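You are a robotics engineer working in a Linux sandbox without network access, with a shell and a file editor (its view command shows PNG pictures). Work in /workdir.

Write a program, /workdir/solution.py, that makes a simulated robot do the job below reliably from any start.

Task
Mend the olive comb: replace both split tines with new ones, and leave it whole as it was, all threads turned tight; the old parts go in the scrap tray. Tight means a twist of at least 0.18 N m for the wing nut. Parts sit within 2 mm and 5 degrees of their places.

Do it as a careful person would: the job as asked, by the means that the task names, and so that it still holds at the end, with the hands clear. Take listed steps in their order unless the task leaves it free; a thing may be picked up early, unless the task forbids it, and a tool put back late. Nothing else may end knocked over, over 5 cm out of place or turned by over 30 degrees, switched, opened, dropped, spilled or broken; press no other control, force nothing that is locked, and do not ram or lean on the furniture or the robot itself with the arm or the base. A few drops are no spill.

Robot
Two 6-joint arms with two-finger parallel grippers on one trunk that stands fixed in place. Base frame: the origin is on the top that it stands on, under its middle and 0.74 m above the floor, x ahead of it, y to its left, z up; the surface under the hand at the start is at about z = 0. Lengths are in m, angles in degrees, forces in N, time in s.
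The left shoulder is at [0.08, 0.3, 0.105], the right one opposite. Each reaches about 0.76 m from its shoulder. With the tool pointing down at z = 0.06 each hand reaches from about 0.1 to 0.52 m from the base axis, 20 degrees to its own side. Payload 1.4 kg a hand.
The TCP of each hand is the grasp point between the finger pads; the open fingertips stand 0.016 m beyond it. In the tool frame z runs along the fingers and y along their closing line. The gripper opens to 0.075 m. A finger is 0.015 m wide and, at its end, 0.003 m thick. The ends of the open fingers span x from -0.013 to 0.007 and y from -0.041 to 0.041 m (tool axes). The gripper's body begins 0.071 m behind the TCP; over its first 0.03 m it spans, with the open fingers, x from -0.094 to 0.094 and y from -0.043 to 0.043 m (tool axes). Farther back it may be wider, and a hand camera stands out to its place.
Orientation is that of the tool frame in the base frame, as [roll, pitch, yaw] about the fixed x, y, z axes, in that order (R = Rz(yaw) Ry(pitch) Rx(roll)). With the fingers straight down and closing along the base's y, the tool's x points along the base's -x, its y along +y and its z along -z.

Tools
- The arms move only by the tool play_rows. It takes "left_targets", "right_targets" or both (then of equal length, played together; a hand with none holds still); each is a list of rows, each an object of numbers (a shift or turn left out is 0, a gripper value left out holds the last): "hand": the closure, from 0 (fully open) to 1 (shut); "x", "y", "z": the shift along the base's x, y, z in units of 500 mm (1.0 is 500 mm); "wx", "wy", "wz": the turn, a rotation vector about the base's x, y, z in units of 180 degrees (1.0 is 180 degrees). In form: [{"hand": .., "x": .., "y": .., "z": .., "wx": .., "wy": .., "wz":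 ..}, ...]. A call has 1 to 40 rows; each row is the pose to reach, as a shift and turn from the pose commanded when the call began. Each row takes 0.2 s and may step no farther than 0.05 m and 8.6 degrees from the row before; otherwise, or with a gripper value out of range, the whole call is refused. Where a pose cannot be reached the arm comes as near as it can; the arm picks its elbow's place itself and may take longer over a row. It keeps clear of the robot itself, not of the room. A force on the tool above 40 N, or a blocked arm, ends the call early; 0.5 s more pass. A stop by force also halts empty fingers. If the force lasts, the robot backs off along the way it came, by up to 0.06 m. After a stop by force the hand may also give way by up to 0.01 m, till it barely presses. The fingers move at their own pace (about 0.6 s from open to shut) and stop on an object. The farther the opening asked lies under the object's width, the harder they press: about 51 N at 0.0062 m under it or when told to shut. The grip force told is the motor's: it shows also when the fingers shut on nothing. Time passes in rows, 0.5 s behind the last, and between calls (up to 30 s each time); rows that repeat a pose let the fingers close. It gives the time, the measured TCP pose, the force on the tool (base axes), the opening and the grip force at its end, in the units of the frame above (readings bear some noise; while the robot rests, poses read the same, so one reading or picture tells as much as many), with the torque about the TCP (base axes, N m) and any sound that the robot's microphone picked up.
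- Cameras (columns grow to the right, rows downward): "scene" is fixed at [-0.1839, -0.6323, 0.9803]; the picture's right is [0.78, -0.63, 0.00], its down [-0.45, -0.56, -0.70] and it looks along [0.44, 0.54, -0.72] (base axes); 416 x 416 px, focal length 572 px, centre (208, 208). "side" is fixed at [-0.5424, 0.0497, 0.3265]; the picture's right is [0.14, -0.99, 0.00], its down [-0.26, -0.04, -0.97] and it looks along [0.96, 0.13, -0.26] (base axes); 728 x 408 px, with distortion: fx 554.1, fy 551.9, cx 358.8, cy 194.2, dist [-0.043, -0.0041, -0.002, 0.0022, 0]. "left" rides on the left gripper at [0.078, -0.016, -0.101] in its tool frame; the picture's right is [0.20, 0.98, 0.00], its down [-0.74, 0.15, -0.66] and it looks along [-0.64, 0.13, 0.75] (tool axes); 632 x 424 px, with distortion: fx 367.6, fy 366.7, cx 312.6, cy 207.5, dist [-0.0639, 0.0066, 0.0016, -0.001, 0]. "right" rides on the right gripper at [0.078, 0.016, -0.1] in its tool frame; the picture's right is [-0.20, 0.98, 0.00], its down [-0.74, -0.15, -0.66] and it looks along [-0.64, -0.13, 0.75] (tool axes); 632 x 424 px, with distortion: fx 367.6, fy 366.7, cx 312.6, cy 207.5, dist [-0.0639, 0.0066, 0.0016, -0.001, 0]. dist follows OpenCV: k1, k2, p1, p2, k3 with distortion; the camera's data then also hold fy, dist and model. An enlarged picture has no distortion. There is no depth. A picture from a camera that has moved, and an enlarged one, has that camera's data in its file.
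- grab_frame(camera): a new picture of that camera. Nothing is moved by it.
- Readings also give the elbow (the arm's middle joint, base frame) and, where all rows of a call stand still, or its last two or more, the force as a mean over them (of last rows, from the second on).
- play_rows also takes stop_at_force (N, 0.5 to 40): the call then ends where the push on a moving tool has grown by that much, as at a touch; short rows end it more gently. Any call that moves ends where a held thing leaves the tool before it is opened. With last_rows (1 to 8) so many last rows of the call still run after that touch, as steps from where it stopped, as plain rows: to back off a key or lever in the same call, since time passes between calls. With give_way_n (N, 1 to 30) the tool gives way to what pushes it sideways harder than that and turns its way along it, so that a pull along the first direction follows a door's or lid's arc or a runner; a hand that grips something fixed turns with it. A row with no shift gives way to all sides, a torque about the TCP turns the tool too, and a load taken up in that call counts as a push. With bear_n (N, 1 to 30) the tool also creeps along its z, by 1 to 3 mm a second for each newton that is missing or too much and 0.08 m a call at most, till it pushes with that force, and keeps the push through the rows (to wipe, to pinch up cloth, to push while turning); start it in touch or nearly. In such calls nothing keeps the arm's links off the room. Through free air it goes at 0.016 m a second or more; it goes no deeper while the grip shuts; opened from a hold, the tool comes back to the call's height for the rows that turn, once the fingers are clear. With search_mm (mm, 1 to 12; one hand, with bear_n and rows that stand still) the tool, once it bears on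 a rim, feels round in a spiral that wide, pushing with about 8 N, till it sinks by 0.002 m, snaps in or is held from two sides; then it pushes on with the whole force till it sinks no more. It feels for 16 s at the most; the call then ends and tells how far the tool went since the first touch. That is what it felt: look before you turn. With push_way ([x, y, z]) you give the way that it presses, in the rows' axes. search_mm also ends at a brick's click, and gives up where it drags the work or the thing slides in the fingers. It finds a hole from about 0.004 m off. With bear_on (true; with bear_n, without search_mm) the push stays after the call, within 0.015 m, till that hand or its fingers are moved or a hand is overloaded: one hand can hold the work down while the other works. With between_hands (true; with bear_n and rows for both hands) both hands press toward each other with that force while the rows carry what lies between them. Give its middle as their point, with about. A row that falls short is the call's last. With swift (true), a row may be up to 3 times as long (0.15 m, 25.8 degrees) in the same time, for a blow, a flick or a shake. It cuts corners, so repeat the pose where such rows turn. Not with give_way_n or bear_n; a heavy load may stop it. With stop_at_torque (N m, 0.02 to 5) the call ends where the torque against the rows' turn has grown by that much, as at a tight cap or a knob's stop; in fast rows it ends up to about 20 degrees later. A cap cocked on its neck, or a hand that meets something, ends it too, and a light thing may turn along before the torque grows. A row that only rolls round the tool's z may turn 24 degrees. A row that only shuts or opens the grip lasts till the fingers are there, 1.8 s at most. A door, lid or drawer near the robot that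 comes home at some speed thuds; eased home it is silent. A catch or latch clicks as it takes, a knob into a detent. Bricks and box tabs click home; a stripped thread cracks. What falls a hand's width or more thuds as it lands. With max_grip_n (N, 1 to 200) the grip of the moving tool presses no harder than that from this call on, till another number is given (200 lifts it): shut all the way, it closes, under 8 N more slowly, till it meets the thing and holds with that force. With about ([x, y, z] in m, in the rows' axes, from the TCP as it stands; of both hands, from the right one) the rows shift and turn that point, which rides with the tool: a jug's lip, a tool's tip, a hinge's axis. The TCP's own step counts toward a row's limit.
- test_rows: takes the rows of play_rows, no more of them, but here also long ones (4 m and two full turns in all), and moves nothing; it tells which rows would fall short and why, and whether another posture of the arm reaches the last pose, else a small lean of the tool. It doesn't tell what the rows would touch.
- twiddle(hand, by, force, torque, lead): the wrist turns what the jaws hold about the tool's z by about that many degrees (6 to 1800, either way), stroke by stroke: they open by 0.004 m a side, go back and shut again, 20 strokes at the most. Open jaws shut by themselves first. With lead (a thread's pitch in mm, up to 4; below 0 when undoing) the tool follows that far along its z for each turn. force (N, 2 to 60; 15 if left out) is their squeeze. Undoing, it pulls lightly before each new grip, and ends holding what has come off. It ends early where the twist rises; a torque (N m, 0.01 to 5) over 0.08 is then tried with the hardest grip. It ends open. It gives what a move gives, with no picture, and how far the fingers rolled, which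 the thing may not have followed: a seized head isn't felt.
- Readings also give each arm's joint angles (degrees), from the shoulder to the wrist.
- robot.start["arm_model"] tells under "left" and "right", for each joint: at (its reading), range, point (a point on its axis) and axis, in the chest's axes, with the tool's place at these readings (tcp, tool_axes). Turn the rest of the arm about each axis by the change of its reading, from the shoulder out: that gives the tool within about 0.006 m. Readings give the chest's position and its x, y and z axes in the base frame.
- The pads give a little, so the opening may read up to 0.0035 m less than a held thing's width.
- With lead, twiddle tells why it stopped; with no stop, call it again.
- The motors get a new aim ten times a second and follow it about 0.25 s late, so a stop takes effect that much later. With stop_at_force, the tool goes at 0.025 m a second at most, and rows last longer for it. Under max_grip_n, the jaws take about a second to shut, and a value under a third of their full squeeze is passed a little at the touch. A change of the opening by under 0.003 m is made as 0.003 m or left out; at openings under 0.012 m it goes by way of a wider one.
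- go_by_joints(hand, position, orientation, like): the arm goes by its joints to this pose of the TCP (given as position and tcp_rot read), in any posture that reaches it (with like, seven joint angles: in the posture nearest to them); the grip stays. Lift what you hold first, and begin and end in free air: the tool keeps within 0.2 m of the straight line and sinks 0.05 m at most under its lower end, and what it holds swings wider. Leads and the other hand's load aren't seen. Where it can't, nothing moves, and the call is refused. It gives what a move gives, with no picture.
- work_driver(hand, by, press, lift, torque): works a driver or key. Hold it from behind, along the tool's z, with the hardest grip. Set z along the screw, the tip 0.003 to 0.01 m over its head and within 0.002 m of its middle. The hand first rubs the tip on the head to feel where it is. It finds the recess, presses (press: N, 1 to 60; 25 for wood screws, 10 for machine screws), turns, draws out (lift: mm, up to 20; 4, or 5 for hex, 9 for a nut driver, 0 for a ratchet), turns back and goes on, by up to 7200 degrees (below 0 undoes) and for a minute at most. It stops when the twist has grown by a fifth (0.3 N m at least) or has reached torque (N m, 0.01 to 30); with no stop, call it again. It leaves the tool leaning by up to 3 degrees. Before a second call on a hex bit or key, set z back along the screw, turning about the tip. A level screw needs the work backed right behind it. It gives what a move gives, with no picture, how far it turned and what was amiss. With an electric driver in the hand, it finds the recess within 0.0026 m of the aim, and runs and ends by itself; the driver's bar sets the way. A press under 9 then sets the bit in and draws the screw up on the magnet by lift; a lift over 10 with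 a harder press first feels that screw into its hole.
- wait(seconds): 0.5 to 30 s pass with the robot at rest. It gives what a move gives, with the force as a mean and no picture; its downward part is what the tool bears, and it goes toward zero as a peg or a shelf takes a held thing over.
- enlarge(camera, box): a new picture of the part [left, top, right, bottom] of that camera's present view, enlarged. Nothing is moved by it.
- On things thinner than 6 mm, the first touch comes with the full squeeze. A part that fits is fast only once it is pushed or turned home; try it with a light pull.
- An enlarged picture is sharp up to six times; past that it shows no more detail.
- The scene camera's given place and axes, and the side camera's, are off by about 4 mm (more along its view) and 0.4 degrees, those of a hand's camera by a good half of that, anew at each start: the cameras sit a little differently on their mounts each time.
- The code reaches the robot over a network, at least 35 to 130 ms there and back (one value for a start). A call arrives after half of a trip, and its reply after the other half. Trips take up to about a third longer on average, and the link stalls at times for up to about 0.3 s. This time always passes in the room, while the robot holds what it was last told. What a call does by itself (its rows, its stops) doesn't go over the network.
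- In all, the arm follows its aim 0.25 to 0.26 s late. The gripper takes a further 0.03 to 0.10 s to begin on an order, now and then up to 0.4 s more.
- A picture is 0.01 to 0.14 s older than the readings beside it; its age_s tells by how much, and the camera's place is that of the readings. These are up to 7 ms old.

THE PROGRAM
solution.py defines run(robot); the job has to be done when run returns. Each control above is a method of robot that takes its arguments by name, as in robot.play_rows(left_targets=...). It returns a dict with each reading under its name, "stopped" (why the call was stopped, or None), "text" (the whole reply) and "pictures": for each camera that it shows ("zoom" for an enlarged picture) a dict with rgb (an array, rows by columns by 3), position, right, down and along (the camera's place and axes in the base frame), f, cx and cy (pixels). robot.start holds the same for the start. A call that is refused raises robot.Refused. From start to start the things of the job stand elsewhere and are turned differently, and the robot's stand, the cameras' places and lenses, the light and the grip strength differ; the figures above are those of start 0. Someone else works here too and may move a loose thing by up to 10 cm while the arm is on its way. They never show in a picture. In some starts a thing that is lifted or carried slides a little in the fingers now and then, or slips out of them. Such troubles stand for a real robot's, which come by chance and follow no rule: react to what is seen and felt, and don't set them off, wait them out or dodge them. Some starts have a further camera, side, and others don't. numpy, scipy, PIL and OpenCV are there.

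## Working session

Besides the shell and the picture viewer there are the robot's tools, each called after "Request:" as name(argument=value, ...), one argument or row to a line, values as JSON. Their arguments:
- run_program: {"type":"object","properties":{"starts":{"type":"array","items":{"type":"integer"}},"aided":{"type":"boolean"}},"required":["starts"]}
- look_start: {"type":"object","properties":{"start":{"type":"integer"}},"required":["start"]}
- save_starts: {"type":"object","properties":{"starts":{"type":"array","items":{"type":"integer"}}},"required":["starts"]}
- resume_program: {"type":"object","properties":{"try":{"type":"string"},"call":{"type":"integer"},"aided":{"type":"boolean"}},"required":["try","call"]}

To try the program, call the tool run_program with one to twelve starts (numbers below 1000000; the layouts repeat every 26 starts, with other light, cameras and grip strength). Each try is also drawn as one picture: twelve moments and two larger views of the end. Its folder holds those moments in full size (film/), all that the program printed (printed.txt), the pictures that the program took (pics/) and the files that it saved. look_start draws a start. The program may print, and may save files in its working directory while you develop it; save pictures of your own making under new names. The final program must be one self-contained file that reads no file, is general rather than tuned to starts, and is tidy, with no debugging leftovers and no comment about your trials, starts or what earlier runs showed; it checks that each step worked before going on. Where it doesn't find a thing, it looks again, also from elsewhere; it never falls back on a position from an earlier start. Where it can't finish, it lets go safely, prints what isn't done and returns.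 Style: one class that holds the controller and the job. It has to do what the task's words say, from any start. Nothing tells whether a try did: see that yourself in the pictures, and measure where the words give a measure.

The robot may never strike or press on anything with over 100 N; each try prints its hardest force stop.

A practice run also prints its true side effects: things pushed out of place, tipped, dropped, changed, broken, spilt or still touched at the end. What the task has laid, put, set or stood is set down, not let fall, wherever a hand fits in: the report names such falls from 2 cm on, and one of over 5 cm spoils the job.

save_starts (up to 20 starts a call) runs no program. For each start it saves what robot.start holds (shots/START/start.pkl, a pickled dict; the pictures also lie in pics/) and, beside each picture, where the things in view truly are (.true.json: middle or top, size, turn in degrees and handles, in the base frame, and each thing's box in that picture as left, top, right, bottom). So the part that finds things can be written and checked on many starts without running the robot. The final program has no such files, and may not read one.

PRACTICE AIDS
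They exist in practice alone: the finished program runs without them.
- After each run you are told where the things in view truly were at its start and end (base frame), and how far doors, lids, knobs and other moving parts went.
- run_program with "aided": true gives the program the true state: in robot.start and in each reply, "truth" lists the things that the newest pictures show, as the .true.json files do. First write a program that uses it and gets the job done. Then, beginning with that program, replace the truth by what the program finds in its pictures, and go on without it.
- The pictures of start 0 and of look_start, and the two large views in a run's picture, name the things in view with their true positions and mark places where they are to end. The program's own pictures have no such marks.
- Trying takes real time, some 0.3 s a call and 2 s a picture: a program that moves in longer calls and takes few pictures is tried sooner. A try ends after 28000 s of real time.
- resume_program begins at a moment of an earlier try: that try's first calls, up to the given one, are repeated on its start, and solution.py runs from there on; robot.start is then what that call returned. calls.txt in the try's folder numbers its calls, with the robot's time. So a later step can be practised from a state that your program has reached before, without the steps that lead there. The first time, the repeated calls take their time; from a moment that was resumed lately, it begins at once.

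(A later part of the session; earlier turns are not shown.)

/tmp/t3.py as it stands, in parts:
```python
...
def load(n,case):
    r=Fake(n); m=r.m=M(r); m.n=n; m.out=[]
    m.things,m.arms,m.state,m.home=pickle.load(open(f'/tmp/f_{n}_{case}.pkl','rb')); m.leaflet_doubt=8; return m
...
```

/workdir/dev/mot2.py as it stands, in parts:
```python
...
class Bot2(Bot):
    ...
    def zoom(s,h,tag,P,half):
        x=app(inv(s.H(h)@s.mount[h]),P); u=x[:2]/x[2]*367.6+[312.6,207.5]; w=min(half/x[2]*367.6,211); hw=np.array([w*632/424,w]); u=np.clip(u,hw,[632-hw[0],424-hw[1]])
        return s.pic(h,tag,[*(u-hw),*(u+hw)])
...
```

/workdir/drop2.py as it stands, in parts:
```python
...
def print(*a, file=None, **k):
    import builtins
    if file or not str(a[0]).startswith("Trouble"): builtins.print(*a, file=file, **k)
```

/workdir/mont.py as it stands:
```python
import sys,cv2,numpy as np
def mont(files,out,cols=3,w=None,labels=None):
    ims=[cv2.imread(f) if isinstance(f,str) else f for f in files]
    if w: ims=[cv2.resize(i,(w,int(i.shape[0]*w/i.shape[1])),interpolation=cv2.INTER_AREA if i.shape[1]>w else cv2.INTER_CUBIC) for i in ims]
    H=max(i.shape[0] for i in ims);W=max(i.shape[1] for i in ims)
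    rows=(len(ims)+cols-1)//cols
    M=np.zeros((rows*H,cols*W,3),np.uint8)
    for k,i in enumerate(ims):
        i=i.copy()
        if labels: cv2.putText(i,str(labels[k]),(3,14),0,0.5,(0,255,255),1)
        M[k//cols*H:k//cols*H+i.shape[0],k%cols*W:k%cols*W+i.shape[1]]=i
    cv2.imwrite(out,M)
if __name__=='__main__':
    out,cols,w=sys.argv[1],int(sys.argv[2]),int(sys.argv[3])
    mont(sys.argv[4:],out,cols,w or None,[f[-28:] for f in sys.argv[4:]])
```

```bash
cd /workdir && grep -n "    def " src/e_sight.py; sed -n '/def in_tray/,/^    def [a-z]*(self, hand, name)/p' src/e_sight.py | head -60; sed -n 320,365p src/c_vision.py; sed -n '/def seek/,$p' src/e_sight.py | head -90
```

```text
4:    def look(self, camera, middle=None, radius=0):
26:    def look_at(self, camera, name, pose=None):
33:    def surroundings(self, view, name, hollow=("tray",)):
39:    def match(self, view, name, prior, cov, coarse=False):
51:    def match_standing(self, view, name, prior, shift, turn, coarse=False):
60:    def spot(self, view, name):
68:        def allowed(places):
89:    def search_table(self, names):
107:    def find(self, *names):
112:    def see(self, hand, name, clearly=False):
132:    def along_row(self, view, name, found):
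142:    def lose(self, name):
146:    def see_held(self, hand):
162:    def nut_on_stud(self, view, name):
176:    def sits(self, hand, name):
183:    def track(self, hand, points, name):
207:    def views_of(self, hand, points):
215:    def in_tray(self, hand, name):
222:    def is_seated(self, hand, name, near):
236:    def seek(self, hand, name):
259:    def weigh_tines(self, view):
273:    def viewpoint(self, hand, points, opening, avoid=()):
301:    def landmarks(self, name):
309:    def inspect(self, hand, name):
314:    def peek(self, hand, name):
322:    def calibrate(self, hand):
354:    def solve_offsets(self, hand, views, seat):
363:        def unpack(x):
367:        def misses(x):
    def in_tray(self, hand, name):
        """Whether the tray shows this split tine as well as any that came before."""
        others, tray = len(set(self.children("tray")) - {name}), self.pose("tray")
        floor = apply(tray, np.stack(grid([-55, -18, 18, 55], [-70, -23, 23, 70], [10]), -1))
        tines_in_tray = lambda *a: (lambda v: self.note("COUNT", others, v) or v)(globals()["tines_in_tray"](*a))  # DEV
        return any(tines_in_tray(view, tray) > others for view in self.views_of(hand, floor))

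    def is_seated(self, hand, name, near):
        """Whether a lost part is in a seat that it had, or was to have, near this point."""
        thing = self.things[name]
        for thing.parent, thing.place in thing.seats.items():
            away = norm(self.pose(name)[:2, 3] - near)
            if thing.parent == "tray":
                if away < 150 and self.in_tray(hand, name):
                    return True
            elif thing.parent and away < 40:
                view = self.inspect(hand, thing.parent)
                if thing.kind == "nut" and self.nut_on_stud(view, name) or self.sits(hand, name):
                    return True
        return False

    def seek(self, hand, name):
    odds = (colour.astype(float) ** 3 * (reach > 80)).ravel() + 1e-9
    return view, colour, reach, rng.choice(rays, 4000, p=odds / odds.sum())


def tines_in_tray(view, tray):
    """How many long streaks of bare wood the tray's floor shows."""
    y, x = np.mgrid[-73:74, -58:59]
    floor, eye = np.dstack([x, y, 0 * x + 10]), (inv(tray) @ view.pose)[:3, 3]
    at_rim = floor + (eye - floor) * 18 / (eye[2] - 10)
    pixels = project(view, apply(inv(view.pose) @ tray, floor))
    covered = cast(view.cover, rays_of(view, pixels.reshape(-1, 2)))[1].reshape(x.shape) > 0
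    within = np.maximum(abs(at_rim), abs(floor))[..., :2] < [57, 72]
    shown = (within & (pixels > 0) & (pixels < view.size)).all(2) & ~covered
    tints = cv2.GaussianBlur(sample_at(view.features, pixels), (0, 0), 1.5)
    yellow = cv2.morphologyEx(tints[..., 0] - tints[..., 1], cv2.MORPH_TOPHAT, disc(9))
    light = tints[..., 2] > np.median(tints[..., 2]) - 0.3
    wood, ways = shown * light * np.clip(20 * yellow - 0.5, 0, 1), spin("z", range(0, 180, 5))

    def streak(image, middle, way, length, value, width):
        ends = np.rint(middle + np.outer([-0.5, 0.5], length * way[:2, 0]))
        return cv2.line(image, *ends.astype(int).tolist(), value, width)

    kernels = [streak(np.zeros((81, 81), np.float32), 40, way, 80, 1, 3) for way in ways]
    for count in range(4):
        shares = np.array([cv2.filter2D(wood, -1, kernel, borderType=cv2.BORDER_CONSTANT)
                           / kernel.sum() for kernel in kernels])
        if shares.max() < 0.36:
            break
        way, row, column = np.unravel_index(shares.argmax(), shares.shape)
        streak(wood, [column, row], ways[way], 120, 0, 21)
    return count


def trace(layers, solids, rest, loose, rng):
    """Poses in which a part fills the pixels of its colour in the layers of several views.

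    It lies on the table in the attitude rest or, if loose, anyhow and maybe on other things.
    """
    points = np.vstack([rng.dirichlet(np.full(len(solid.starts), 1 / len(solid.starts)),
                                      int(3 * solid.radius ** 0.7)) @ solid.starts
                        for solid in solids if solid.material == solids[0].material])
    resting = apply(rest, points)
    middle, size = (resting.min(0) + resting.max(0)) / 2, np.ptp(points, axis=0).max()
    freedom = np.array([1, 1, loose, 1, loose, loose])

    def poses(tries):
    def seek(self, hand, name):
        """Whether a lost part is found: in its seat, near where it was, or anywhere else."""
        thing, near = self.things[name], self.lost[name][:2, 3]
        if self.is_seated(hand, name, near):
            return True
        for size in (90, 160, 0, 240):
            thing.parent, thing.place, thing.rest = None, None, HANDLING[thing.kind].rest
            if size:
                area = np.c_[border(size, size)[::3] + near, np.full(10, 20)]
                rough = self.track(hand, area, name)
                thing.place = rough.pose if rough.quality > 0.4 else None
            else:
                self.search_table([name])
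            if thing.place is not None:
                found = self.track(hand, self.landmarks(name), name)
                least = 0.52 if name in NUTS else 0.6
                if found.good and found.count > 150 and found.quality > least:
                    thing.place = found.pose
                    lowest = self.corners(name)[:, 2].min()
                    self.put(name, None, move(z=-lowest * (lowest < 9)) @ found.pose)
                    return True
        return False

    def weigh_tines(self, view):
        """Add to each tine in the comb how orange its visible points look."""
        parts = [(self.shape(part).solids, inv(view.pose) @ self.pose(part))
                 for part in self.family("comb")] + view.cover
        orange, shank = colour_maps(view, 1.5)[ORANGE], np.linspace((0, 0, 35), (0, 0, 80), 12)
        for name in self.children("comb"):
            if self.things[name].kind == "tine":
                seen = apply(inv(view.pose) @ self.pose(name), shank)
                pixels = project(view, seen)
                reach, _, _ = cast(parts, rays_of(view, pixels))
                shown = ((np.abs(reach - norm(seen, axis=1)) < 12) & (pixels > 0).all(1)
                         & (pixels < view.size - 1).all(1))
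                self.orange.setdefault(name, []).extend(sample_at(orange, pixels[None])[0][shown])

    def viewpoint(self, hand, points, opening, avoid=()):
        """A free tool pose whose camera sees the points, in a posture unlike those to avoid."""
        mount, lens = self.arms[hand].mount, self.lenses[hand]
        best = np.clip(0.7 * norm(np.ptp(points, axis=0)), 220, 380)
        heading, slope, away, roll, above, aside = self.rng.uniform(
            [0, 20, best - 30, -45, 0, -22], [360, 75, best + 320, 45, 22, 22], (25000, 6)).T
        poses = (move(*points.mean(0)) @ spin("z", heading) @ spin("x", -90 - slope) @ move(z=-away)
                 @ spin("z", roll) @ spin("x", -above) @ spin("y", aside) @ inv(mount))
        joints = self.posture(hand, poses)
        before_pole = SIDES[hand] * joints[:, 0] > -90
        good = (self.room(hand, joints) > 2) & (poses[:, 2, 3] > 120) & before_pole
        poses, joints = poses[good], joints[good]
        seen = apply(inv(poses @ mount), points).reshape(-1, 3)
        cover = [(hand_cover(opening), inv(mount))]
        cover += [(self.shape(name).solids, inv(mount) @ self.things[name].place)
                  for name in self.children(hand)]
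        covered = cast(cover, seen / norm(seen, axis=1)[:, None])[1] > 0
        outside = (np.abs(seen[:, :2]) * lens["f"] > seen[:, 2:] * [290, 185]).any(1)
        costs = (25 * (covered | outside).reshape(-1, len(points)).mean(1) + cramp(joints) / 3
                 + joint_distance(joints, self.joints(hand)) / 100 + np.abs(away[good] - best) / 35)
        if len(avoid):
            unlike = norm((joints[:, None] - avoid) * [1, 1, 1, 1, 1.5, 0.6], axis=2).min(1)
            costs = costs - np.minimum(unlike, 70) / 8
        index, _ = self.choose(hand, poses, costs, 0, WIDEST, need=22)
        if index is None:
            raise RuntimeError(f"the {hand} camera cannot be brought to look")
        return poses[index]

    def landmarks(self, name):
        """A few points spread over a thing and what it carries."""
        points = np.vstack([self.corners(part) for part in self.family(name)])
        chosen = [points[0]]
        while len(chosen) < 12:
            chosen.append(points[norm(points[:, None] - chosen, axis=2).min(1).argmax()])
        return np.array(chosen)

    def inspect(self, hand, name):
        """Go and look at a resting thing."""
        self.travel(hand, self.viewpoint(hand, self.landmarks(name), self.opening(hand)))
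        return self.see(hand, name) or self.lose(name)

    def peek(self, hand, name):
        """Look at a resting thing that is hidden from here, from a little aside if that does."""
        poses = self.pose(hand) @ move(y=SIDES[hand] * np.array([-50, 50]))
        index, _ = self.choose(hand, poses, np.array([0, 3]), 0, self.opening(hand), need=4)
        if index is not None:
            self.travel(hand, poses[index])
        return index is not None and self.see(hand, name, clearly=True) or self.inspect(hand, name)

    def calibrate(self, hand):
        """Find how the camera sits on the hand, and the joints' offsets, from views of the comb."""
        arm, fingers, views = self.arms[hand], [], []
        given = inv(arm.given_mount), spread((2.3, 2.3, 4.5), 0.25, arm.given_mount)
```

```bash
cd /workdir && python3 - <<'E'
import json,glob,numpy as np
for f in sorted(glob.glob('runs/043_start404/pics/*.json')):
    d=json.load(open(f))
    p=np.array(d['position']);a=np.array(d['along'])
    t=np.array([.746,-.133,0])-p
    c=t@a/np.linalg.norm(t)
    if c>0.85 and np.linalg.norm(t)<0.4: print(f,np.round(p,3),round(c,2),d.get('f'))
E
```

```text
runs/043_start404/pics/308_zoom.json [ 0.607 -0.194  0.25 ] 0.98 422.1
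runs/043_start404/pics/331_zoom.json [ 0.621 -0.238  0.287] 0.93 451.7
runs/043_start404/pics/333_zoom.json [ 0.596 -0.18   0.217] 0.94 369.1
runs/043_start404/pics/335_zoom.json [ 0.48  -0.2    0.246] 0.91 503.0
runs/043_start404/pics/339_zoom.json [ 0.578 -0.223  0.26 ] 0.95 453.3
runs/043_start404/pics/341_zoom.json [ 0.648 -0.176  0.26 ] 1.0 410.7
runs/043_start404/pics/343_zoom.json [ 0.61  -0.205  0.326] 0.97 525.9
runs/043_start404/pics/347_zoom.json [ 0.521 -0.178  0.314] 0.98 431.9
runs/043_start404/pics/351_zoom.json [ 0.584 -0.146  0.234] 0.99 533.1
runs/043_start404/pics/353_zoom.json [ 0.615 -0.124  0.293] 1.0 599.7
runs/043_start404/pics/356_zoom.json [ 0.515 -0.112  0.217] 0.97 530.3
runs/043_start404/pics/373_zoom.json [ 0.573 -0.169  0.258] 0.98 550.8
runs/043_start404/pics/375_zoom.json [ 0.626 -0.144  0.302] 0.98 583.0
runs/043_start404/pics/377_zoom.json [ 0.496 -0.214  0.203] 0.95 540.0
```

```bash
cd /workdir && python3 mont.py v/a.png 3 420 runs/043_start404/pics/{308,331,341,353,373,375}_zoom.png
```

```text
(no output)
```

View /workdir/v/a.png

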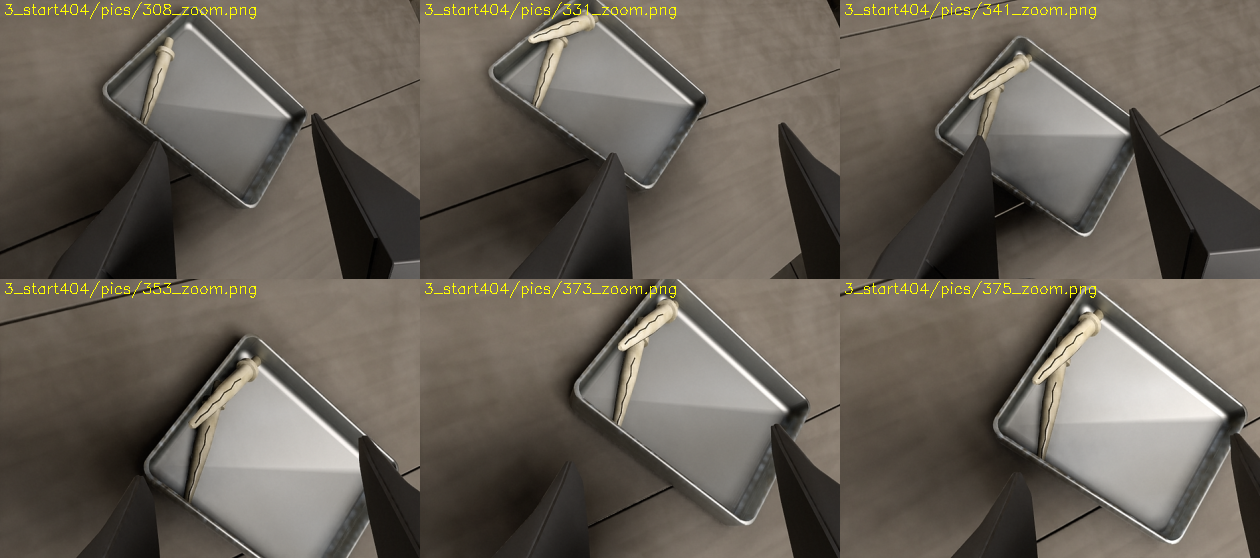

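```bash
cd /workdir && awk '{print $4}' runs/043_start409/calls.txt | sort | uniq -c; awk 'NF>4' runs/043_start409/calls.txt | head; cat runs/043_start409/printed.txt; python3 - <<'E'
import json,glob,numpy as np
times={int(l.split()[0]):float(l.split()[1]) for l in open('runs/043_start409/calls.txt')}
for f in sorted(glob.glob('runs/043_start409/pics/*.json')):
    d=json.load(open(f))
    n=int(f.split('/')[-1][:3])
    print(n,int(times.get(n,0)),str(d.get('camera',d.get('of','')))[:1],*np.rint(np.array(d['position'])*100).astype(int),end=' | ')
print(d.keys())
E
```

```text
    168 enlarge
      3 go_by_joints
    502 play_rows
Trouble: the right arm fell short: stopped in row 1 (right hand): the force on the tool passed its limit at 40 N (the readings are from after the stop); the commanded pose is now the measured one
The comb is mended.
0 0  32 28 21 | 0 0  32 -28 23 | 0 0  -1 2 102 | 0 0  -34 41 69 | 1 0  -1 2 102 | 2 0  -1 2 102 | 3 1  -1 2 102 | 4 1  -1 2 102 | 5 1  -1 2 102 | 6 2  -34 41 69 | 7 2  -34 41 69 | 8 2  -34 41 69 | 9 2  -34 41 69 | 16 10  29 -11 40 | 17 14  29 -11 40 | 20 17  25 -7 29 | 21 17  25 -7 29 | 23 20  32 -22 25 | 24 20  32 -22 25 | 27 22  27 -5 35 | 28 25  27 -5 35 | 30 29  29 -4 37 | 32 31  37 -7 46 | 35 33  16 5 22 | 37 39  17 5 18 | 43 45  4 12 19 | 53 65  4 12 19 | 60 76  3 12 19 | 65 86  3 12 19 | 72 98  4 12 19 | 79 109  3 12 19 | 89 129  4 12 19 | 99 147  3 12 19 | 106 155  3 12 19 | 111 165  3 12 19 | 118 174  21 13 18 | 121 178  3 12 19 | 128 191  21 12 18 | 132 195  3 12 19 | 137 199  21 12 18 | 141 201  11 -12 15 | 151 217  21 8 31 | 152 218  21 8 31 | 155 226  28 9 27 | 156 227  28 9 27 | 158 229  24 7 32 | 159 236  24 7 32 | 161 237  26 7 31 | 162 238  26 7 31 | 164 245  31 2 27 | 166 248  19 -1 20 | 169 250  19 -1 18 | 174 260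  32 3 18 | 179 276  32 3 19 | 186 287  32 3 18 | 191 297  32 3 18 | 199 316  32 3 18 | 204 326  32 3 18 | 209 333  32 3 18 | 216 341  32 3 19 | 222 352  32 3 18 | 227 357  32 3 19 | 231 361  32 3 19 | 237 369  32 3 19 | 242 376  21 -12 17 | 245 379  19 17 16 | 255 390  20 -4 23 | 269 406  37 -15 16 | 276 415  22 -5 16 | 287 429  24 -32 20 | 288 430  24 -32 20 | 290 432  25 -36 21 | 291 436  25 -36 21 | 298 440  28 -30 26 | 300 443  28 -11 14 | 309 453  27 -37 20 | 310 455  27 -37 20 | 317 461  24 -30 22 | 321 466  19 24 21 | 329 473  11 1 22 | 330 473  11 1 22 | 334 478  10 0 19 | 335 480  10 0 19 | 341 485  10 0 22 | 342 487  10 0 22 | 345 490  18 22 21 | 351 496  28 9 22 | 352 496  28 9 22 | 357 504  28 9 19 | 358 505  28 9 19 | 360 507  29 9 19 | 362 509  29 9 19 | 364 511  29 9 18 | 365 513  29 9 18 | 367 514  28 9 19 | 368 515  28 9 19 | 371 517  29 9 19 | 373 520  29 9 19 | 375 520  29 9 19 | 376 522  29 9 19 | 378 523  29 9 19 | 380 525  29 9 19 | 382 529  29 9 19 | 383 531  29 9 19 | 385 532  29 9 19 | 391 537  29 9 21 | 392 538  29 9 21 | 396 543  37 -15 16 | 406 556  21 -4 23 | 407 556  21 -4 23 | 409 561  17 -6 23 | 411 563  21 -3 23 | 414 570  21 -3 23 | 415 572  21 -3 23 | 417 573  21 -4 20 | 418 574  21 -4 20 | 420 581  21 -3 20 | 425 586  21 -4 15 | 429 595  21 -3 23 | 430 595  21 -3 23 | 432 597  11 -12 15 | 440 609  20 12 19 | 441 616  20 12 19 | 443 618  21 12 17 | 444 619  21 12 17 | 448 628  3 14 18 | 452 631  21 11 20 | 456 640  22 11 19 | 462 645  22 11 19 | 470 663  22 11 19 | 478 676  22 11 19 | 485 687  22 11 19 | 493 703  22 11 19 | 501 712  22 11 19 | 508 717  22 11 19 | 513 725  22 11 18 | 519 733  22 11 18 | 527 751  22 11 18 | 537 766  19 17 16 | 547 786  22 -12 18 | 548 787  22 -12 18 | 553 797  21 -12 17 | 554 797  21 -12 17 | 556 800  21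 -12 17 | 560 809  33 2 17 | 563 817  21 -12 19 | 568 827  21 -12 19 | 574 833  21 -12 19 | 579 837  21 -12 19 | 586 843  21 -12 19 | 594 849  21 -12 18 | 602 859  21 -12 18 | 606 862  21 -12 18 | 612 867  21 -12 18 | 618 871  21 -12 18 | 642 888  28 4 16 | 650 902  22 -12 18 | 661 914  20 -11 15 | 665 918  19 -9 16 | 668 919  19 -9 16 | 673 929  18 -7 16 | 676 0  18 -5 16 | 679 0  18 -4 16 | 681 0  18 -3 16 | 683 0  18 -3 16 | 686 0  19 -2 16 | 691 0  20 1 16 | 696 0  9 4 22 | 698 0  10 5 18 | 704 0  8 6 15 | 710 0  9 5 18 | 719 0  7 6 15 | dict_keys(['position', 'right', 'down', 'along', 'f', 'cx', 'cy', 'age_s'])
```

View /workdir/runs/043_start409/film.png

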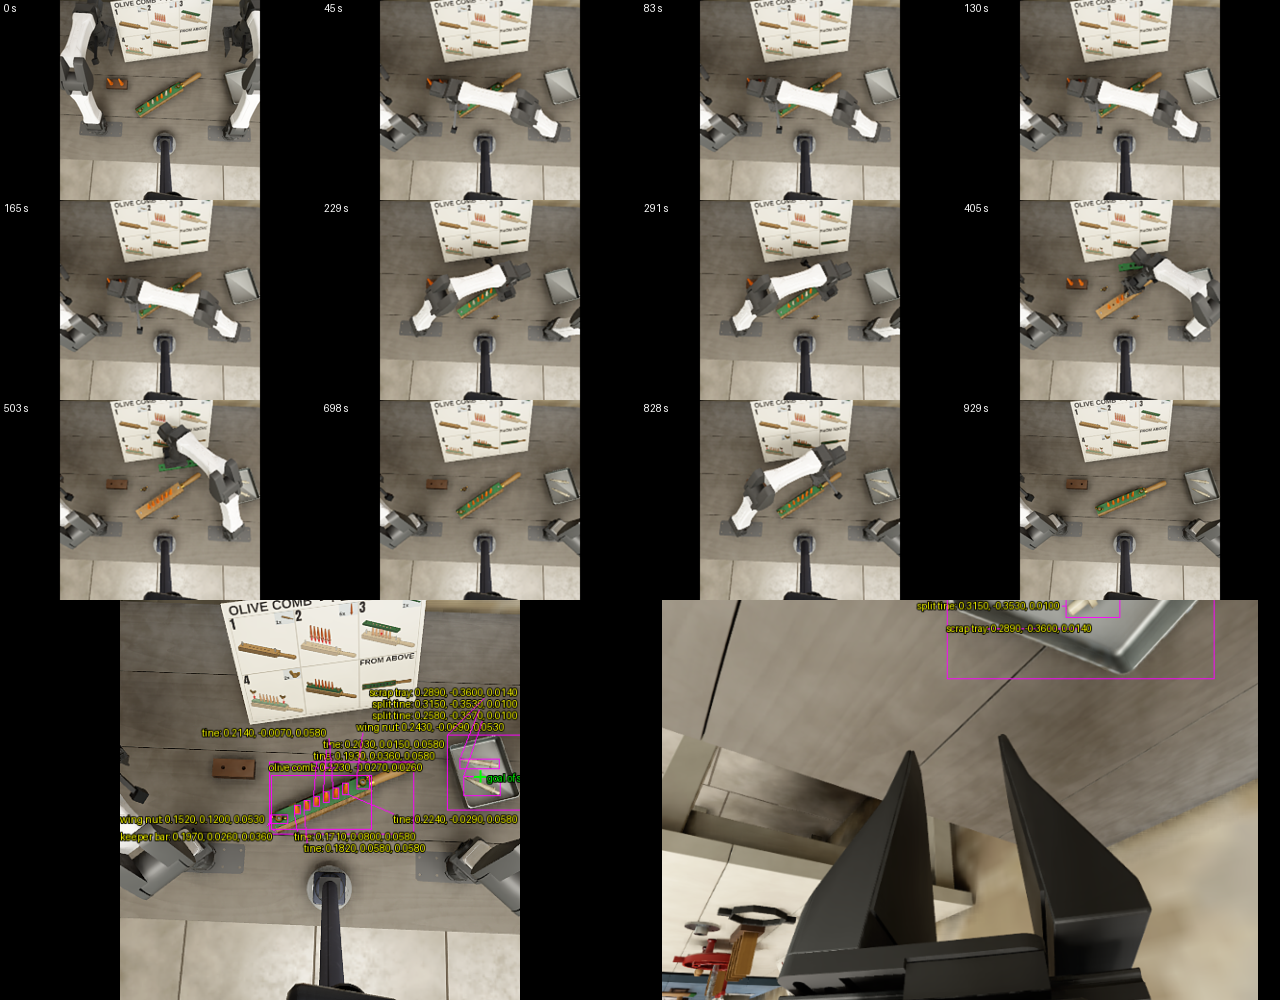

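```bash
cd /workdir && sed -n 212,556p src/f_job.py | grep -v "# DEV"
```

```text
    def hover(self, hand, place, tolerance, trim=0.0):
        """Bring the part held to rest at a place over the comb, true to the picture.

        It comes from above each time, so that the joints' play is taken up for the way on down.
        Gives the trim of the joints' commands that makes up for their friction there.
        """
        name, = self.children(hand)
        ends = np.outer([-60, 60], [name == "bar", 0, 0])
        for turn in range(10):
            target = self.tool_for(hand, self.pose("comb") @ place)
            poses = move(z=np.array([8, 5, 2.5, 0.8, 0])) @ target
            way = self.posture(hand, np.vstack([line(self.pose(hand), poses[0], 12), poses]))
            self.play(hand, way, trim=trim)
            if self.pose(hand)[2, 3] > target[2, 3] + 8:
                raise RuntimeError(f"the {name} is held up on its way down")
            trim = (trim + 0.6 * (way[-1] - self.joints(hand))).clip(-0.7, 0.7)
            if turn % 3 == 0:
                self.see_held(hand)
            if not self.see(hand, "comb") and name != "bar":  # the bar may well hide the comb
                self.lose("comb")
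            miss = apply(inv(self.pose("comb")) @ self.pose(name), ends) - apply(place, ends)
            if norm(miss * [1, 1, 0.15], axis=1).max() < tolerance * (1 + turn / 10):
                break
        return trim + 0.4 * (way[-1] - self.joints(hand))

    def sinks(self, hand, height, trim):
        """Go straight down to a height; gives how far above it the hand stays."""
        goal = move(z=height - self.pose(hand)[2, 3]) @ self.pose(hand)
        self.slide(hand, goal, 4, trim)
        return self.pose(hand)[2, 3] - height

    def plug_in(self, hand, place):
        """Lower the peg of the tine held into its hole; tells whether it went home."""
        name, = self.children(hand)
        bias = np.zeros(3)
        for attempt in range(6):
            aside = bias + np.r_[self.rng.normal(0, 0.3 * max(attempt - 1, 0), 2), PEG + 4.5]
            trim = self.hover(hand, move(*aside) @ place, 0.5)
            home = self.tool_for(hand, self.pose("comb") @ move(*bias) @ place)[2, 3]
            if self.sinks(hand, home + 6.5, trim) < 3 and self.sinks(hand, home - 3, trim) < 6:
                return True
            # A peg that stands on the rim shows how far off its range from the camera was judged.
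            self.see_held(hand)
            self.see(hand, "comb")
            foot, eye = ((inv(self.pose("comb")) @ pose)[:3, 3]
                         for pose in (self.pose(name), self.pose(hand) @ self.arms[hand].mount))
            above = foot[2] - place[2, 3] - PEG
            if abs(above) < 3.5:
                bias = (foot - eye) * above / (foot - eye)[2]
        return False

    def slip_on(self, hand, place):
        """Lower the bar over the tines, wiggling it while it stands on the studs; as plug_in."""
        trim = self.hover(hand, move(z=82) @ place, 1.5)
        trim = self.hover(hand, move(z=52) @ place, 1.2, trim)
        seat = self.pose("comb") @ place
        home, studs = self.tool_for(hand, seat)[2, 3], STUD_TOP - BAR_SEAT
        beats = np.arange(25) * np.pi / 12
        for _ in range(8):
            entered = self.sinks(hand, home + studs - 9, trim) < 4.5
            if entered and self.sinks(hand, home + 5, trim) < 6:
                self.sinks(hand, home - 3, trim)
                self.see_held(hand)
                ends = apply(inv(seat) @ self.pose("bar"), np.outer(STUD_PLACES, [1, 0, 0]))
                if ends[:, 2].max() < studs - 6:
                    return True
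            waves = np.sin(np.outer([2, 3, 4], beats) + self.rng.uniform(0, 7, (3, 1)))
            shakes = planar(*waves * np.abs(np.sin(beats / 2)) ** 0.5 * [[3], [3], [2.2]])
            way = self.tool_for(hand, move(z=studs - 2) @ seat @ shakes)
            self.follow(hand, way, press=3)
        return False

    # ---- turning nuts

    def stroke_merits(self, hand, name, x, tilt):
        """For each middle direction of a half turn, the least room that the hand has in it."""
        heights = np.array([[NUT_SEAT], [STUD_TOP], [NUT_SEAT + NUT_LIFT]])
        stud = flatten(self.pose("comb")) @ move(x)
        poses = move(*stud[:2, 3], heights) @ spin("z", DIRECTIONS) @ grip_pose(NUT_NIP, tilt)
        joints, skip = self.posture(hand, poses), [name, "bar", "comb"]
        pressing = joints[0] - self.arms[hand].offsets + HOLD_DOWN * strain(joints[0])
        turning = np.min([self.room(hand, joints).min(0) - 1.5, joint_room(pressing) + 4,
                          own_gaps(hand, pressing) - 4], 0).clip(max=8)
        ends, some = turning.copy(), turning > 0
        if some.sum() > len(DIRECTIONS) / 2:
            ends[some], lifted, shut = (
                self.clearance(hand, joints[level, some], opening, skip, False) - 1.5
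                for level, opening in ((0, NUT_OPENING), (2, NUT_OPENING), (0, 16)))
            turning[some] = np.min([turning[some], lifted, shut], 0)
        return np.min([np.roll(turning, k) for k in range(-16, 17)]
                      + [np.roll(ends, k) for k in (-16, -14, 14, 16)], 0)

    def plan_strokes(self, name, x, least=0):
        """The hand, the tilt and the middle direction for half turns of a nut on the stud at x."""
        best = None
        for hand in SIDES:
            for tilt in (0, 6, 12, 18, 24, 32):
                merits = self.stroke_merits(hand, name, x, tilt)
                index = (merits + 0.1 * (np.roll(merits, 1) + np.roll(merits, -1))).argmax()
                worth = (merits[index] - tilt / 12 + 2 * self.arms[hand].calibrated
                         + self.variety * self.rng.random())
                if merits[index] > least and (not best or worth > best.worth):
                    best = Record(hand=hand, tilt=tilt, middle=DIRECTIONS[index], worth=worth,
                                  least=merits[index], grip=grip_pose(NUT_NIP, tilt))
        return best

    def prepare_strokes(self, name, x):
        plan = self.arrange(lambda margin: self.plan_strokes(name, x, margin))
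        if not plan:
            raise RuntimeError(f"no room to turn the {name}")
        return plan

    def stroke_start(self, name, plan, way, firm):
        """The tool's pose on a nut for a stroke this way (1 undoes), and the angle it can turn.

        For a firm stroke the fingers keep well off the bar and come already close to the wings.
        """
        pose = move(z=3 * firm) @ self.pose(name)
        headings = yaw_of(np.array([pose, self.pose(plan.hand) @ inv(plan.grip)]))
        wings, fingers = wrap(way * (headings - plan.middle))
        # Where the wings can be taken at either end of the half turn, the hand keeps to its end.
        latest = 72 - 6 * firm + 5 * (fingers > 0)
        ahead = max(latest - (latest - wings) % 180 + 12 * firm, -96)
        start = pose @ spin("z", plan.middle + way * ahead - yaw_of(pose))
        return start @ plan.grip, way * (96 - ahead)

    def grip_nut(self, name, plan, way, firm):
        """Look at a nut on its stud and grip it; gives the tool's pose and the stroke's angle."""
        hand, lifts = plan.hand, move(z=np.array([NUT_LIFT, 45, 65]) - 3 * firm)
        for _ in range(5):
            target, _ = self.stroke_start(name, plan, way, firm)
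            if not is_near(self.pose(hand), lifts[0] @ target, 45, 25):
                reached = self.reach(hand, lifts @ target) > 2
                self.travel(hand, lifts[max(reached.sum() - 1, 0)] @ target, NUT_OPENING)
            elif not is_near(self.pose(hand), lifts[0] @ target, 9, 16):
                self.travel(hand, lifts[0] @ target, NUT_OPENING)
            if not self.nut_on_stud(self.see(hand, "comb") or self.lose("comb"), name):
                self.lose(name)
            target, angle = self.stroke_start(name, plan, way, firm)
            if is_near(self.pose(hand), lifts[0] @ target, 9, 16):
                break
        else:
            raise RuntimeError(f"cannot get over the {name}")
        over = move(z=20) @ target
        way_down = np.vstack([line(self.pose(hand), over, 20, 16)[-2:], line(over, target, 20)])
        self.follow(hand, way_down, NUT_OPENING)
        self.settle(hand, target, 1.6)
        self.close_on(hand, name)
        return target, angle

    def screw(self, name, angles):
        """The motions that take a nut along its thread by these angles."""
        axis = self.pose(name)
        return axis @ move(z=angles * PITCH / 360) @ spin("z", angles) @ inv(axis)

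    def turn(self, hand, name, start, angle, back=None, press=4):
        """Turn a gripped nut, pressing so that the comb stays; gives the tool's end pose.

        With an angle for back, the hand then lets go, rises and turns by that for the next stroke.
        """
        motions = self.screw(name, np.r_[[0] * (press // 10), eased(abs(angle) / 15) * angle])
        way = np.vstack([motions, motions[-1:]]) @ start
        presses, openings, end = [press] * len(motions) + [0], [0] * len(way), way[-1]
        if back is not None:
            away = self.way_back(name, end, back)
            way, presses = np.vstack([way, away]), presses + [0] * len(away)
            openings += [NUT_OPENING] * len(away)
        self.follow(hand, way, openings, presses)
        self.attach(name, "comb", motions[-1] @ self.pose(name))
        return end

    def way_back(self, name, end, angle):
        """Poses that open the hand on a nut, rise over its wings and turn there by the angle."""
        top = move(z=NUT_LIFT) @ end
        back = self.screw(name, angle * eased(abs(angle) / 23)) @ top
        return np.vstack([[end, end], line(end, top, NUT_LIFT), back])

    def comes_off(self, hand, name, pose):
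        """Whether a gripped nut comes away at a light pull; if not, the hand is lowered again."""
        place = self.things[name].place
        self.attach(name, hand, self.pose(name))
        free = False
        try:
            self.slide(hand, move(z=11) @ pose, 6)
            comb = self.match(self.look_at(hand, "comb"), "comb", self.level("comb"),
                              spread((4, 4, 5), (1.5, 1.5, 3)), True)
            free = comb.good and (inv(comb.pose) @ self.pose(name))[2, 3] > STUD_TOP + 3
        finally:
            self.things[name].seats["comb"] = place
            if not free:
                self.things[name].parent, self.things[name].place = "comb", place
        if not free:
            self.slide(hand, pose, 6)
        return free

    def tighten(self, hand, name, start, angle):
        """Turn a gripped nut in short steps, pressing the comb down; tells whether it got tight."""
        angles, heading = np.arange(0, angle, -4.0), yaw_of(self.pose("comb"))
        way = self.screw(name, angles) @ start
        self.follow(hand, way[[0, 0, 0]], press=HOLD_DOWN * eased(2))
        step, twists, dragged, tight = 0, [0], 0, False
        while step < len(way) - 1 and not tight and dragged < 8:
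            step = min(step + (1 if max(twists[-2:]) > 0.18 else 2), len(way) - 1)
            self.follow(hand, way[[step]], press=HOLD_DOWN)
            twists.append(self.state[hand + "_ft_torque"][2])
            if twists[-1] > 0.3 or twists[-1] > 0.2 and len(twists) % 4 == 0:
                self.see(hand, "comb")
                dragged = wrap(heading - yaw_of(self.pose("comb")))
            # The fewer readings a mean has, the more it must show.
            twist = max(np.mean(twists[-4:]), np.mean(twists[-2:]) - 0.08, twists[-1] - 0.14)
            # Once the comb slides along the twist cannot grow, so a smaller margin has to do.
            tight = twist > (TIGHT if dragged < 3.5 else TIGHT - 0.09)
        end = way[max(step - (twists[-1] > 0.2), 0)]
        self.follow(hand, np.array([end] * 3), press=np.linspace(HOLD_DOWN, 0, 3))
        turned, back = min(angles[step] + dragged, 0), 0 if tight or dragged >= 8 else 180
        self.attach(name, "comb", self.screw(name, turned) @ self.pose(name))
        self.follow(hand, self.way_back(name, end, back), NUT_OPENING)
        if dragged >= 8 and not tight:
            raise RuntimeError(f"the comb turns with the {name}")
        return tight

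    def still_fits(self, name, plan):
        merits = self.stroke_merits(plan.hand, name, self.things[name].place[0, 3], plan.tilt)
        return merits[DIRECTIONS == plan.middle][0] > -1

    def undo(self, name):
        """Turn a nut off its stud; it ends in the hand."""
        nut, plan = self.things[name], None
        for _ in range(20):
            if not plan or not self.still_fits(name, plan):
                plan = self.prepare_strokes(name, nut.place[0, 3])
            firm = nut.place[2, 3] < NUT_SEAT + 0.25
            start, angle = self.grip_nut(name, plan, 1, firm)
            if nut.place[2, 3] + angle * PITCH / 360 < THREAD_END - 0.9:
                self.turn(plan.hand, name, start, angle, -180, HOLD_DOWN if firm else 4)
                continue
            end = self.turn(plan.hand, name, start, angle)
            if self.comes_off(plan.hand, name, end):
                return self.slide(plan.hand, move(z=NUT_LIFT - 7) @ end)
            self.follow(plan.hand, self.way_back(name, end, -180), NUT_OPENING)
        raise RuntimeError(f"the {name} does not come off")

    def start_thread(self, name, x):
        """Set a nut on its stud and turn it until the thread holds it."""
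        plan = self.prepare_strokes(name, x)
        hand = self.pick(name, "comb", lambda: None, [plan.hand], [plan.grip])
        for _ in range(4):
            place = move(x, 0, THREAD_END) @ spin("z", plan.middle + 90 - yaw_of(self.pose("comb")))
            self.approach(hand, "comb", place, NUT_LIFT - 8)
            trim = self.hover(hand, move(z=5) @ place, 1.0)
            start = self.tool_for(hand, self.pose("comb") @ place)
            if self.sinks(hand, start[2, 3] - 3, trim) > 6:
                raise RuntimeError(f"the {name} does not go onto its stud")
            self.things[name].parent, self.things[name].place = "comb", place
            end = self.turn(hand, name, start, -184)
            if not self.comes_off(hand, name, end):
                return self.follow(hand, self.way_back(name, end, 180), NUT_OPENING)
            self.slide(hand, move(z=NUT_LIFT - 7) @ end)
        raise RuntimeError(f"the {name} does not take its thread")

    def do_up(self, name, tight):
        """Turn a nut down until it is tight, or else until it is just short of the bar."""
        nut, plan = self.things[name], None
        for _ in range(22):
            if not plan or not self.still_fits(name, plan):
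                plan = self.prepare_strokes(name, nut.place[0, 3])
            firm = tight and nut.place[2, 3] < NUT_SEAT + 1.4
            start, angle = self.grip_nut(name, plan, -1, firm)
            free = (NUT_SEAT + 0.4 - nut.place[2, 3]) * 360 / PITCH
            if not tight and free > angle:
                return self.turn(plan.hand, name, start, min(free, -1), 0)
            if not firm:
                self.turn(plan.hand, name, start, angle, 180)
            elif self.tighten(plan.hand, name, start, angle):
                return None
        raise RuntimeError(f"the {name} does not get tight")

    # ---- sliding the comb

    def slides_freely(self, goal):
        way, filling = line(self.level("comb"), goal, 25, 12), self.shape("comb").spheres[::7]
        way = np.vstack([[self.level("comb")], way])
        gaps = self.gaps(apply(way, filling[:, :3]), filling[:, 3], self.family("comb"))
        return gaps[1:].min() > min(gaps[0], 8)

    def plan_slide(self, goal):
        """The hand and the grip on the comb's head with which it can be slid to goal, if any."""
        way = line(self.level("comb"), goal, 25, 12)
        x, yaw, tilt = grid([-110, 110], [0, 180], [0, 15, 30])
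        grips, best = move(x) @ spin("z", yaw) @ grip_pose(16, tilt), Record(cost=np.inf)
        for hand in SIDES:
            joints = self.posture(hand, np.vstack([way, move(z=[55]) @ goal])[:, None] @ grips)
            reached = self.room(hand, joints).min(0) > 2
            costs = np.where(reached, 0 if self.arms[hand].calibrated else 5, np.inf)
            for index in np.flatnonzero(reached):
                if self.clearance(hand, joints[:, index], 62, self.family("comb")).min() < 4:
                    costs[index] = np.inf
            index, cost = self.choose(hand, self.level("comb") @ grips, costs, 55, 62)
            if cost < best.cost:
                best = Record(cost=cost, hand=hand, grip=grips[index])
        return best if np.isfinite(best.cost) else None

    def slide_comb(self, goal):
        plan = self.slides_freely(goal) and self.plan_slide(goal)
        if not plan:
            raise RuntimeError("no way to slide the comb")
        hand = plan.hand
        self.take_up(hand)
        self.slide(hand, self.approach(hand, "comb", plan.grip, 55, 62))
        self.grip(hand, 0)
        if not 44 < self.opening(hand) < 51:
            raise RuntimeError("the fingers did not close rightly on the comb")
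        way = line(self.level("comb"), goal, 8, 3) @ inv(self.level("comb")) @ self.pose("comb")
        self.follow(hand, move(z=1) @ way @ plan.grip)
        self.things["comb"].place = way[-1]
        self.grip(hand, 62)
        self.slide(hand, move(z=55) @ self.pose(hand))
        self.see(hand, "comb")

    def shift_comb(self, planner):
        """Slide the comb just so far that planner(margin) has a plan; tells whether it did."""
        comb, here = self.things["comb"], self.level("comb")
        shifts = self.rng.normal(0, [1, 1, 0.4], (300, 3))
        shifts *= (np.geomspace(15, 180, 300) / norm(shifts * [1, 1, 2.5], axis=1))[:, None]
        before, table = comb.place, self.table_outline()
        for x, y, yaw in shifts:
            goal = move(x, y) @ here @ spin("z", yaw)
            ends = apply(goal, [(-80, 0, 0), (80, 0, 0)])[:, :2]
            if (table.find_simplex(ends) >= 0).all() and self.slides_freely(goal):
                comb.place = goal
                plan, comb.place = planner(1.5), before
                if plan and self.plan_slide(goal):
                    self.slide_comb(goal)
                    return True
        return False
```

```bash
cd /workdir && python3 - <<'E'
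L=[l.split() for l in open('runs/043_start409/calls.txt')]
import glob
pics=sorted(int(f.split('/')[-1][:3]) for f in glob.glob('runs/043_start409/pics/*zoom.json'))
out=[];k=0;t0=0
for l in L:
    t=float(l[1])
    if l[3]=='enlarge':
        out.append('\n[%d:p%d]'%(int(l[0]),pics[k]) if not out or not out[-1].endswith(']') else '[p%d]'%pics[k]);k+=1
    else: out.append(('%.1f'%(t-t0))+('J' if l[3][0]=='g' else ''))
    t0=t
print(' '.join(out))
E
sed -n '/def play/,/def settle/p' src/d_robot.py | grep -v "# DEV" | head -120
```

```text
[1:p1] [p2] [p3] [p4] [p5] [p6] [p7] [p8] [p9] 1.3J 0.8 2.2 0.9J 2.7 
[15:p16] [p17] 3.7 
[18:p20] [p21] 2.8 
[21:p23] [p24] 2.5 
[24:p27] [p28] 1.7 
[27:p30] 2.4 
[29:p32] 4.5 
[31:p35] 1.4 
[33:p37] 1.6 0.8 1.0 5.2 
[38:p43] 1.8 0.8 0.8 0.8 0.9 1.0 6.5 
[46:p53] 1.8 0.8 0.8 1.0 6.2 
[52:p60] 1.7 1.0 6.5 
[56:p65] 1.7 0.8 0.8 1.0 6.2 
[62:p72] 1.7 0.8 0.8 1.0 6.2 
[68:p79] 1.8 0.8 0.8 0.8 0.8 1.0 6.4 
[76:p89] 1.7 0.8 0.8 0.8 0.8 1.0 6.4 
[84:p99] 1.7 0.8 0.8 1.0 6.4 
[90:p106] 1.7 1.0 6.2 
[94:p111] 1.8 0.8 1.0 3.6 1.2 
[100:p118] 1.4 3.2 
[103:p121] 1.8 0.8 1.0 3.4 1.2 
[109:p128] 1.3 3.6 
[112:p132] 1.8 1.0 3.4 1.2 
[117:p137] 1.4 3.3 
[120:p141] 1.1 0.8 1.6 0.8 1.0 1.4 4.5 2.4 
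[129:p151] [p152] 3.7 
[132:p155] [p156] 1.8 
[135:p158] [p159] 1.8 
[138:p161] [p162] 1.8 
[141:p164] 3.1 
[143:p166] 1.2 
[145:p169] 1.6 0.9 1.0 5.5 
[150:p174] 1.8 1.0 6.9 
[154:p179] 1.7 0.8 0.8 1.0 6.6 
[160:p186] 1.7 1.0 6.4 
[164:p191] 1.7 0.8 0.8 0.8 0.8 1.0 6.4 
[172:p199] 1.7 1.0 6.3 
[176:p204] 1.7 1.0 6.4 
[180:p209] 1.7 0.8 0.8 0.8 1.0 6.4 
[187:p216] 1.7 0.8 1.0 6.4 
[192:p222] 1.7 1.0 6.4 
[196:p227] 1.7 1.0 6.4 
[200:p231] 1.7 0.8 1.0 6.2 
[205:p237] 1.7 1.0 3.6 1.4 
[210:p242] 1.4 2.7 
[213:p245] 0.9 0.8 1.6 0.8 1.0 1.4 3.5 3.9 
[222:p255] 1.0 0.8 0.8 1.8 0.8 0.8 0.8 0.8 1.5 2.2 0.8 2.3 
[235:p269] 0.8 1.6 0.8 1.0 1.4 4.1 
[242:p276] 1.5 0.8 0.8 0.8 0.8 1.0 1.6 0.8 4.2 
[252:p287] [p288] 1.5 
[255:p290] [p291] 0.8 1.6 0.8 1.0 1.4 1.5 
[263:p298] 4.2 
[265:p300] 1.6 0.8 0.9 1.0 1.6 0.8 4.2 
[273:p309] [p310] 0.9 1.6 0.8 1.0 1.4 1.6 
[281:p317] 3.3 2.3 
[284:p321] 0.8 1.5 0.7 1.1 1.5 0.8 3.5 
[292:p329] [p330] 1.0 0.8 2.2 
[297:p334] [p335] 1.7 1.4 0.8 1.0 1.4 
[304:p341] [p342] 3.5 
[307:p345] 1.5 1.0 1.6 0.8 2.5 
[313:p351] [p352] 1.1 0.8 0.8 2.2 
[319:p357] [p358] 2.3 
[322:p360] 2.3 
[324:p362] 1.9 
[326:p364] [p365] 2.5 
[329:p367] [p368] 2.3 
[332:p371] 2.3 
[334:p373] 2.2 
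[336:p375] [p376] 2.2 
[339:p378] 2.3 
[341:p380] 2.2 
[343:p382] [p383] 2.3 
[346:p385] 1.8 1.2 0.8 0.8 1.4 
[352:p391] [p392] 3.3 3.2 
[356:p396] 1.6 0.8 0.9 0.8 0.8 1.0 1.6 0.8 2.1 
[366:p406] [p407] 1.5 
[369:p409] 1.7 
[371:p411] 0.8 2.0 
[374:p414] [p415] 2.2 
[377:p417] [p418] 2.0 
[380:p420] 3.1 1.4 1.4 
[384:p425] 0.9 1.0 1.8 
[388:p429] [p430] 2.7 
[391:p432] 0.9 1.4 0.8 1.0 1.7 0.8 3.1 
[399:p440] [p441] 2.2 
[402:p443] [p444] 1.4 3.6 1.2 
[407:p448] 1.4 3.2 
[410:p452] 1.7 1.0 6.4 
[414:p456] 1.6 0.8 0.8 1.0 6.2 
[420:p462] 1.6 0.8 0.8 0.8 1.0 6.2 
[427:p470] 1.6 0.9 0.8 0.8 0.8 1.0 6.4 
[435:p478] 1.6 0.8 0.8 0.8 1.0 6.6 
[442:p485] 1.6 0.8 0.8 0.8 1.0 6.5 
[449:p493] 1.6 0.8 0.9 0.7 0.8 1.1 6.4 
[457:p501] 1.6 0.9 0.8 0.8 1.0 6.3 
[464:p508] 1.7 1.0 6.6 
[468:p513] 1.6 0.8 0.8 1.0 6.4 
[474:p519] 1.7 0.8 0.8 0.8 0.8 1.0 6.4 
[482:p527] 1.6 0.8 0.9 0.7 1.1 3.6 5.0 2.8 
[491:p537] 1.5 0.8 0.8 0.8 0.8 1.0 1.6 0.8 2.7 
[501:p547] [p548] 1.1 0.8 0.8 2.0 
[507:p553] [p554] 2.3 
[510:p556] 1.5 3.6 1.2 
[514:p560] 1.4 3.2 
[517:p563] 1.7 1.0 6.4 
[521:p568] 1.7 0.8 0.8 1.0 6.6 
[527:p574] 1.7 0.8 1.0 6.4 
[532:p579] 1.7 0.9 0.7 0.9 1.0 6.4 
[539:p586] 1.7 0.8 0.8 0.8 1.0 6.4 
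[546:p594] 1.8 0.7 0.9 0.8 0.9 1.2 6.4 
[554:p602] 1.7 1.0 6.4 
[558:p606] 1.9 0.8 0.8 1.0 6.4 
[564:p612] 1.8 0.8 1.0 6.4 
[569:p618] 1.7 0.9 1.0 1.2 0.8 0.8 0.8 0.8 0.8 0.8 0.9 0.8 0.9 0.8 0.8 0.8 0.8 0.8 0.9 0.8 0.8 0.9 0.7 
[593:p642] 1.5 0.8 0.9 0.8 0.8 1.2 3.2 
[601:p650] 1.7 0.8 0.9 0.8 0.8 1.0 1.2 0.8 0.9 0.8 
[612:p661] 1.1 0.8 0.9 
[616:p665] 1.1 
[618:p668] 1.1 0.9 0.8 0.8 
[623:p673] 1.1 0.8 
[626:p676] 1.1 0.8 
[629:p679] 1.1 
[631:p681] 1.1 
[633:p683] 1.1 0.8 
[636:p686] 1.0 0.8 0.8 0.8 
[641:p691] 1.5 2.0 3.7 4.2 
[646:p696] 1.5 
[648:p698] 1.7 1.0 1.2 0.8 0.8 
[654:p704] 1.5 0.8J 1.0 2.0 1.5 
[660:p710] 1.6 0.9 0.8 1.0 1.2 0.8 0.7 
[668:p719] 1.6 1.8 0.8 1.4 4.2
    def play(self, hand, way, openings=None, press=0.0, trim=0.0):
        """Move through postures, leading each joint by its lag and by what it takes to press."""
        arm, leads = self.arms[hand], []
        for change in np.diff(way, axis=0, prepend=[self.joints(hand)]):
            arm.lead = np.clip(arm.lead + 2 * change, -arm.lag, arm.lag)
            leads.append(arm.lead + arm.sag)
        self.command(hand, way + leads + np.reshape(press, (-1, 1)) * strain(way) + trim, openings)

    def follow(self, hand, poses, openings=None, press=0.0, trim=0.0):
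        self.play(hand, self.posture(hand, np.asarray(poses)), openings, press, trim)

    def restore_aim(self, hand):
        """Make the robot's commanded pose known again, by commanding the one it stands in."""
        arm = self.arms[hand]
        if not arm.aim_known:
            motors = inverse(BASES[hand], self.reading(hand)).clip(LOWEST + 0.5, HIGHEST - 0.5)
            aim, arm.aim, arm.aim_known = forward(BASES[hand], motors), self.reading(hand), True
            self.state = self.robot.go_by_joints(
                hand=hand, position=(aim[:3, 3] / 1000).tolist(),
                orientation=Rotation.from_matrix(aim[:3, :3]).as_euler("xyz", True).tolist(),
                like=list(self.state[hand + "_joint angles"]))
            arm.aim = aim

    def back_off(self, hand):
        """Draw the hand away from anything that it may be touching."""
        steps = np.stack(grid([0, -1, 1], [0, -1, 1], [0, 1]), -1)
        shifts = move(*(12 * steps.T / norm(steps, axis=1).clip(1)))
        way = [self.joints(hand)]
        while len(way) < 8:
            tries = self.posture(hand, shifts @ self.tool(hand, way[-1]))
            gaps = self.clearance(hand, tries, self.opening(hand))
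            if gaps[0] > -3:
                break
            way.append(tries[(gaps + 10 * self.room(hand, tries).clip(max=0)).argmax()])
        if len(way) > 1:
            self.play(hand, np.array(way[1:]))

    def travel(self, hand, pose, opening=None):
        """Go to a pose by a free way, and learn the joints' friction from how they arrive."""
        self.back_off(hand)
        nodes = self.route(hand, self.posture(hand, pose), max(opening or 0, self.opening(hand)))
        way = [joint_line(a, b, 55) for a, b in zip(nodes, nodes[1:])]
        self.play(hand, np.vstack(way), opening)
        arm, miss = self.arms[hand], np.clip(nodes[-1] - self.joints(hand), -0.6, 0.6)
        arm.sag = np.clip(arm.sag + 0.1 * miss, -0.5, 0.5)
        arm.lag = np.clip(arm.lag + 0.1 * miss * arm.lead / arm.lag, 0.1, 0.8)

    def slide(self, hand, pose, step=20, trim=0.0):
        self.follow(hand, line(self.pose(hand), pose, step), trim=trim)

    def grip(self, hand, opening):
        self.restore_aim(hand)
        self.send(hand, self.arms[hand].aim[None], opening)

    def nudge(self, hand, pose):
        """Shift the command by what the joints lack to reach pose."""
        aim, goal = inverse(BASES[hand], self.arms[hand].aim), self.posture(hand, pose)
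        lead = aim - inverse(BASES[hand], self.reading(hand))
        self.command(hand, goal + lead.clip(-1.5, 1.5)[None])

    def settle(self, hand, pose, tolerance):
```

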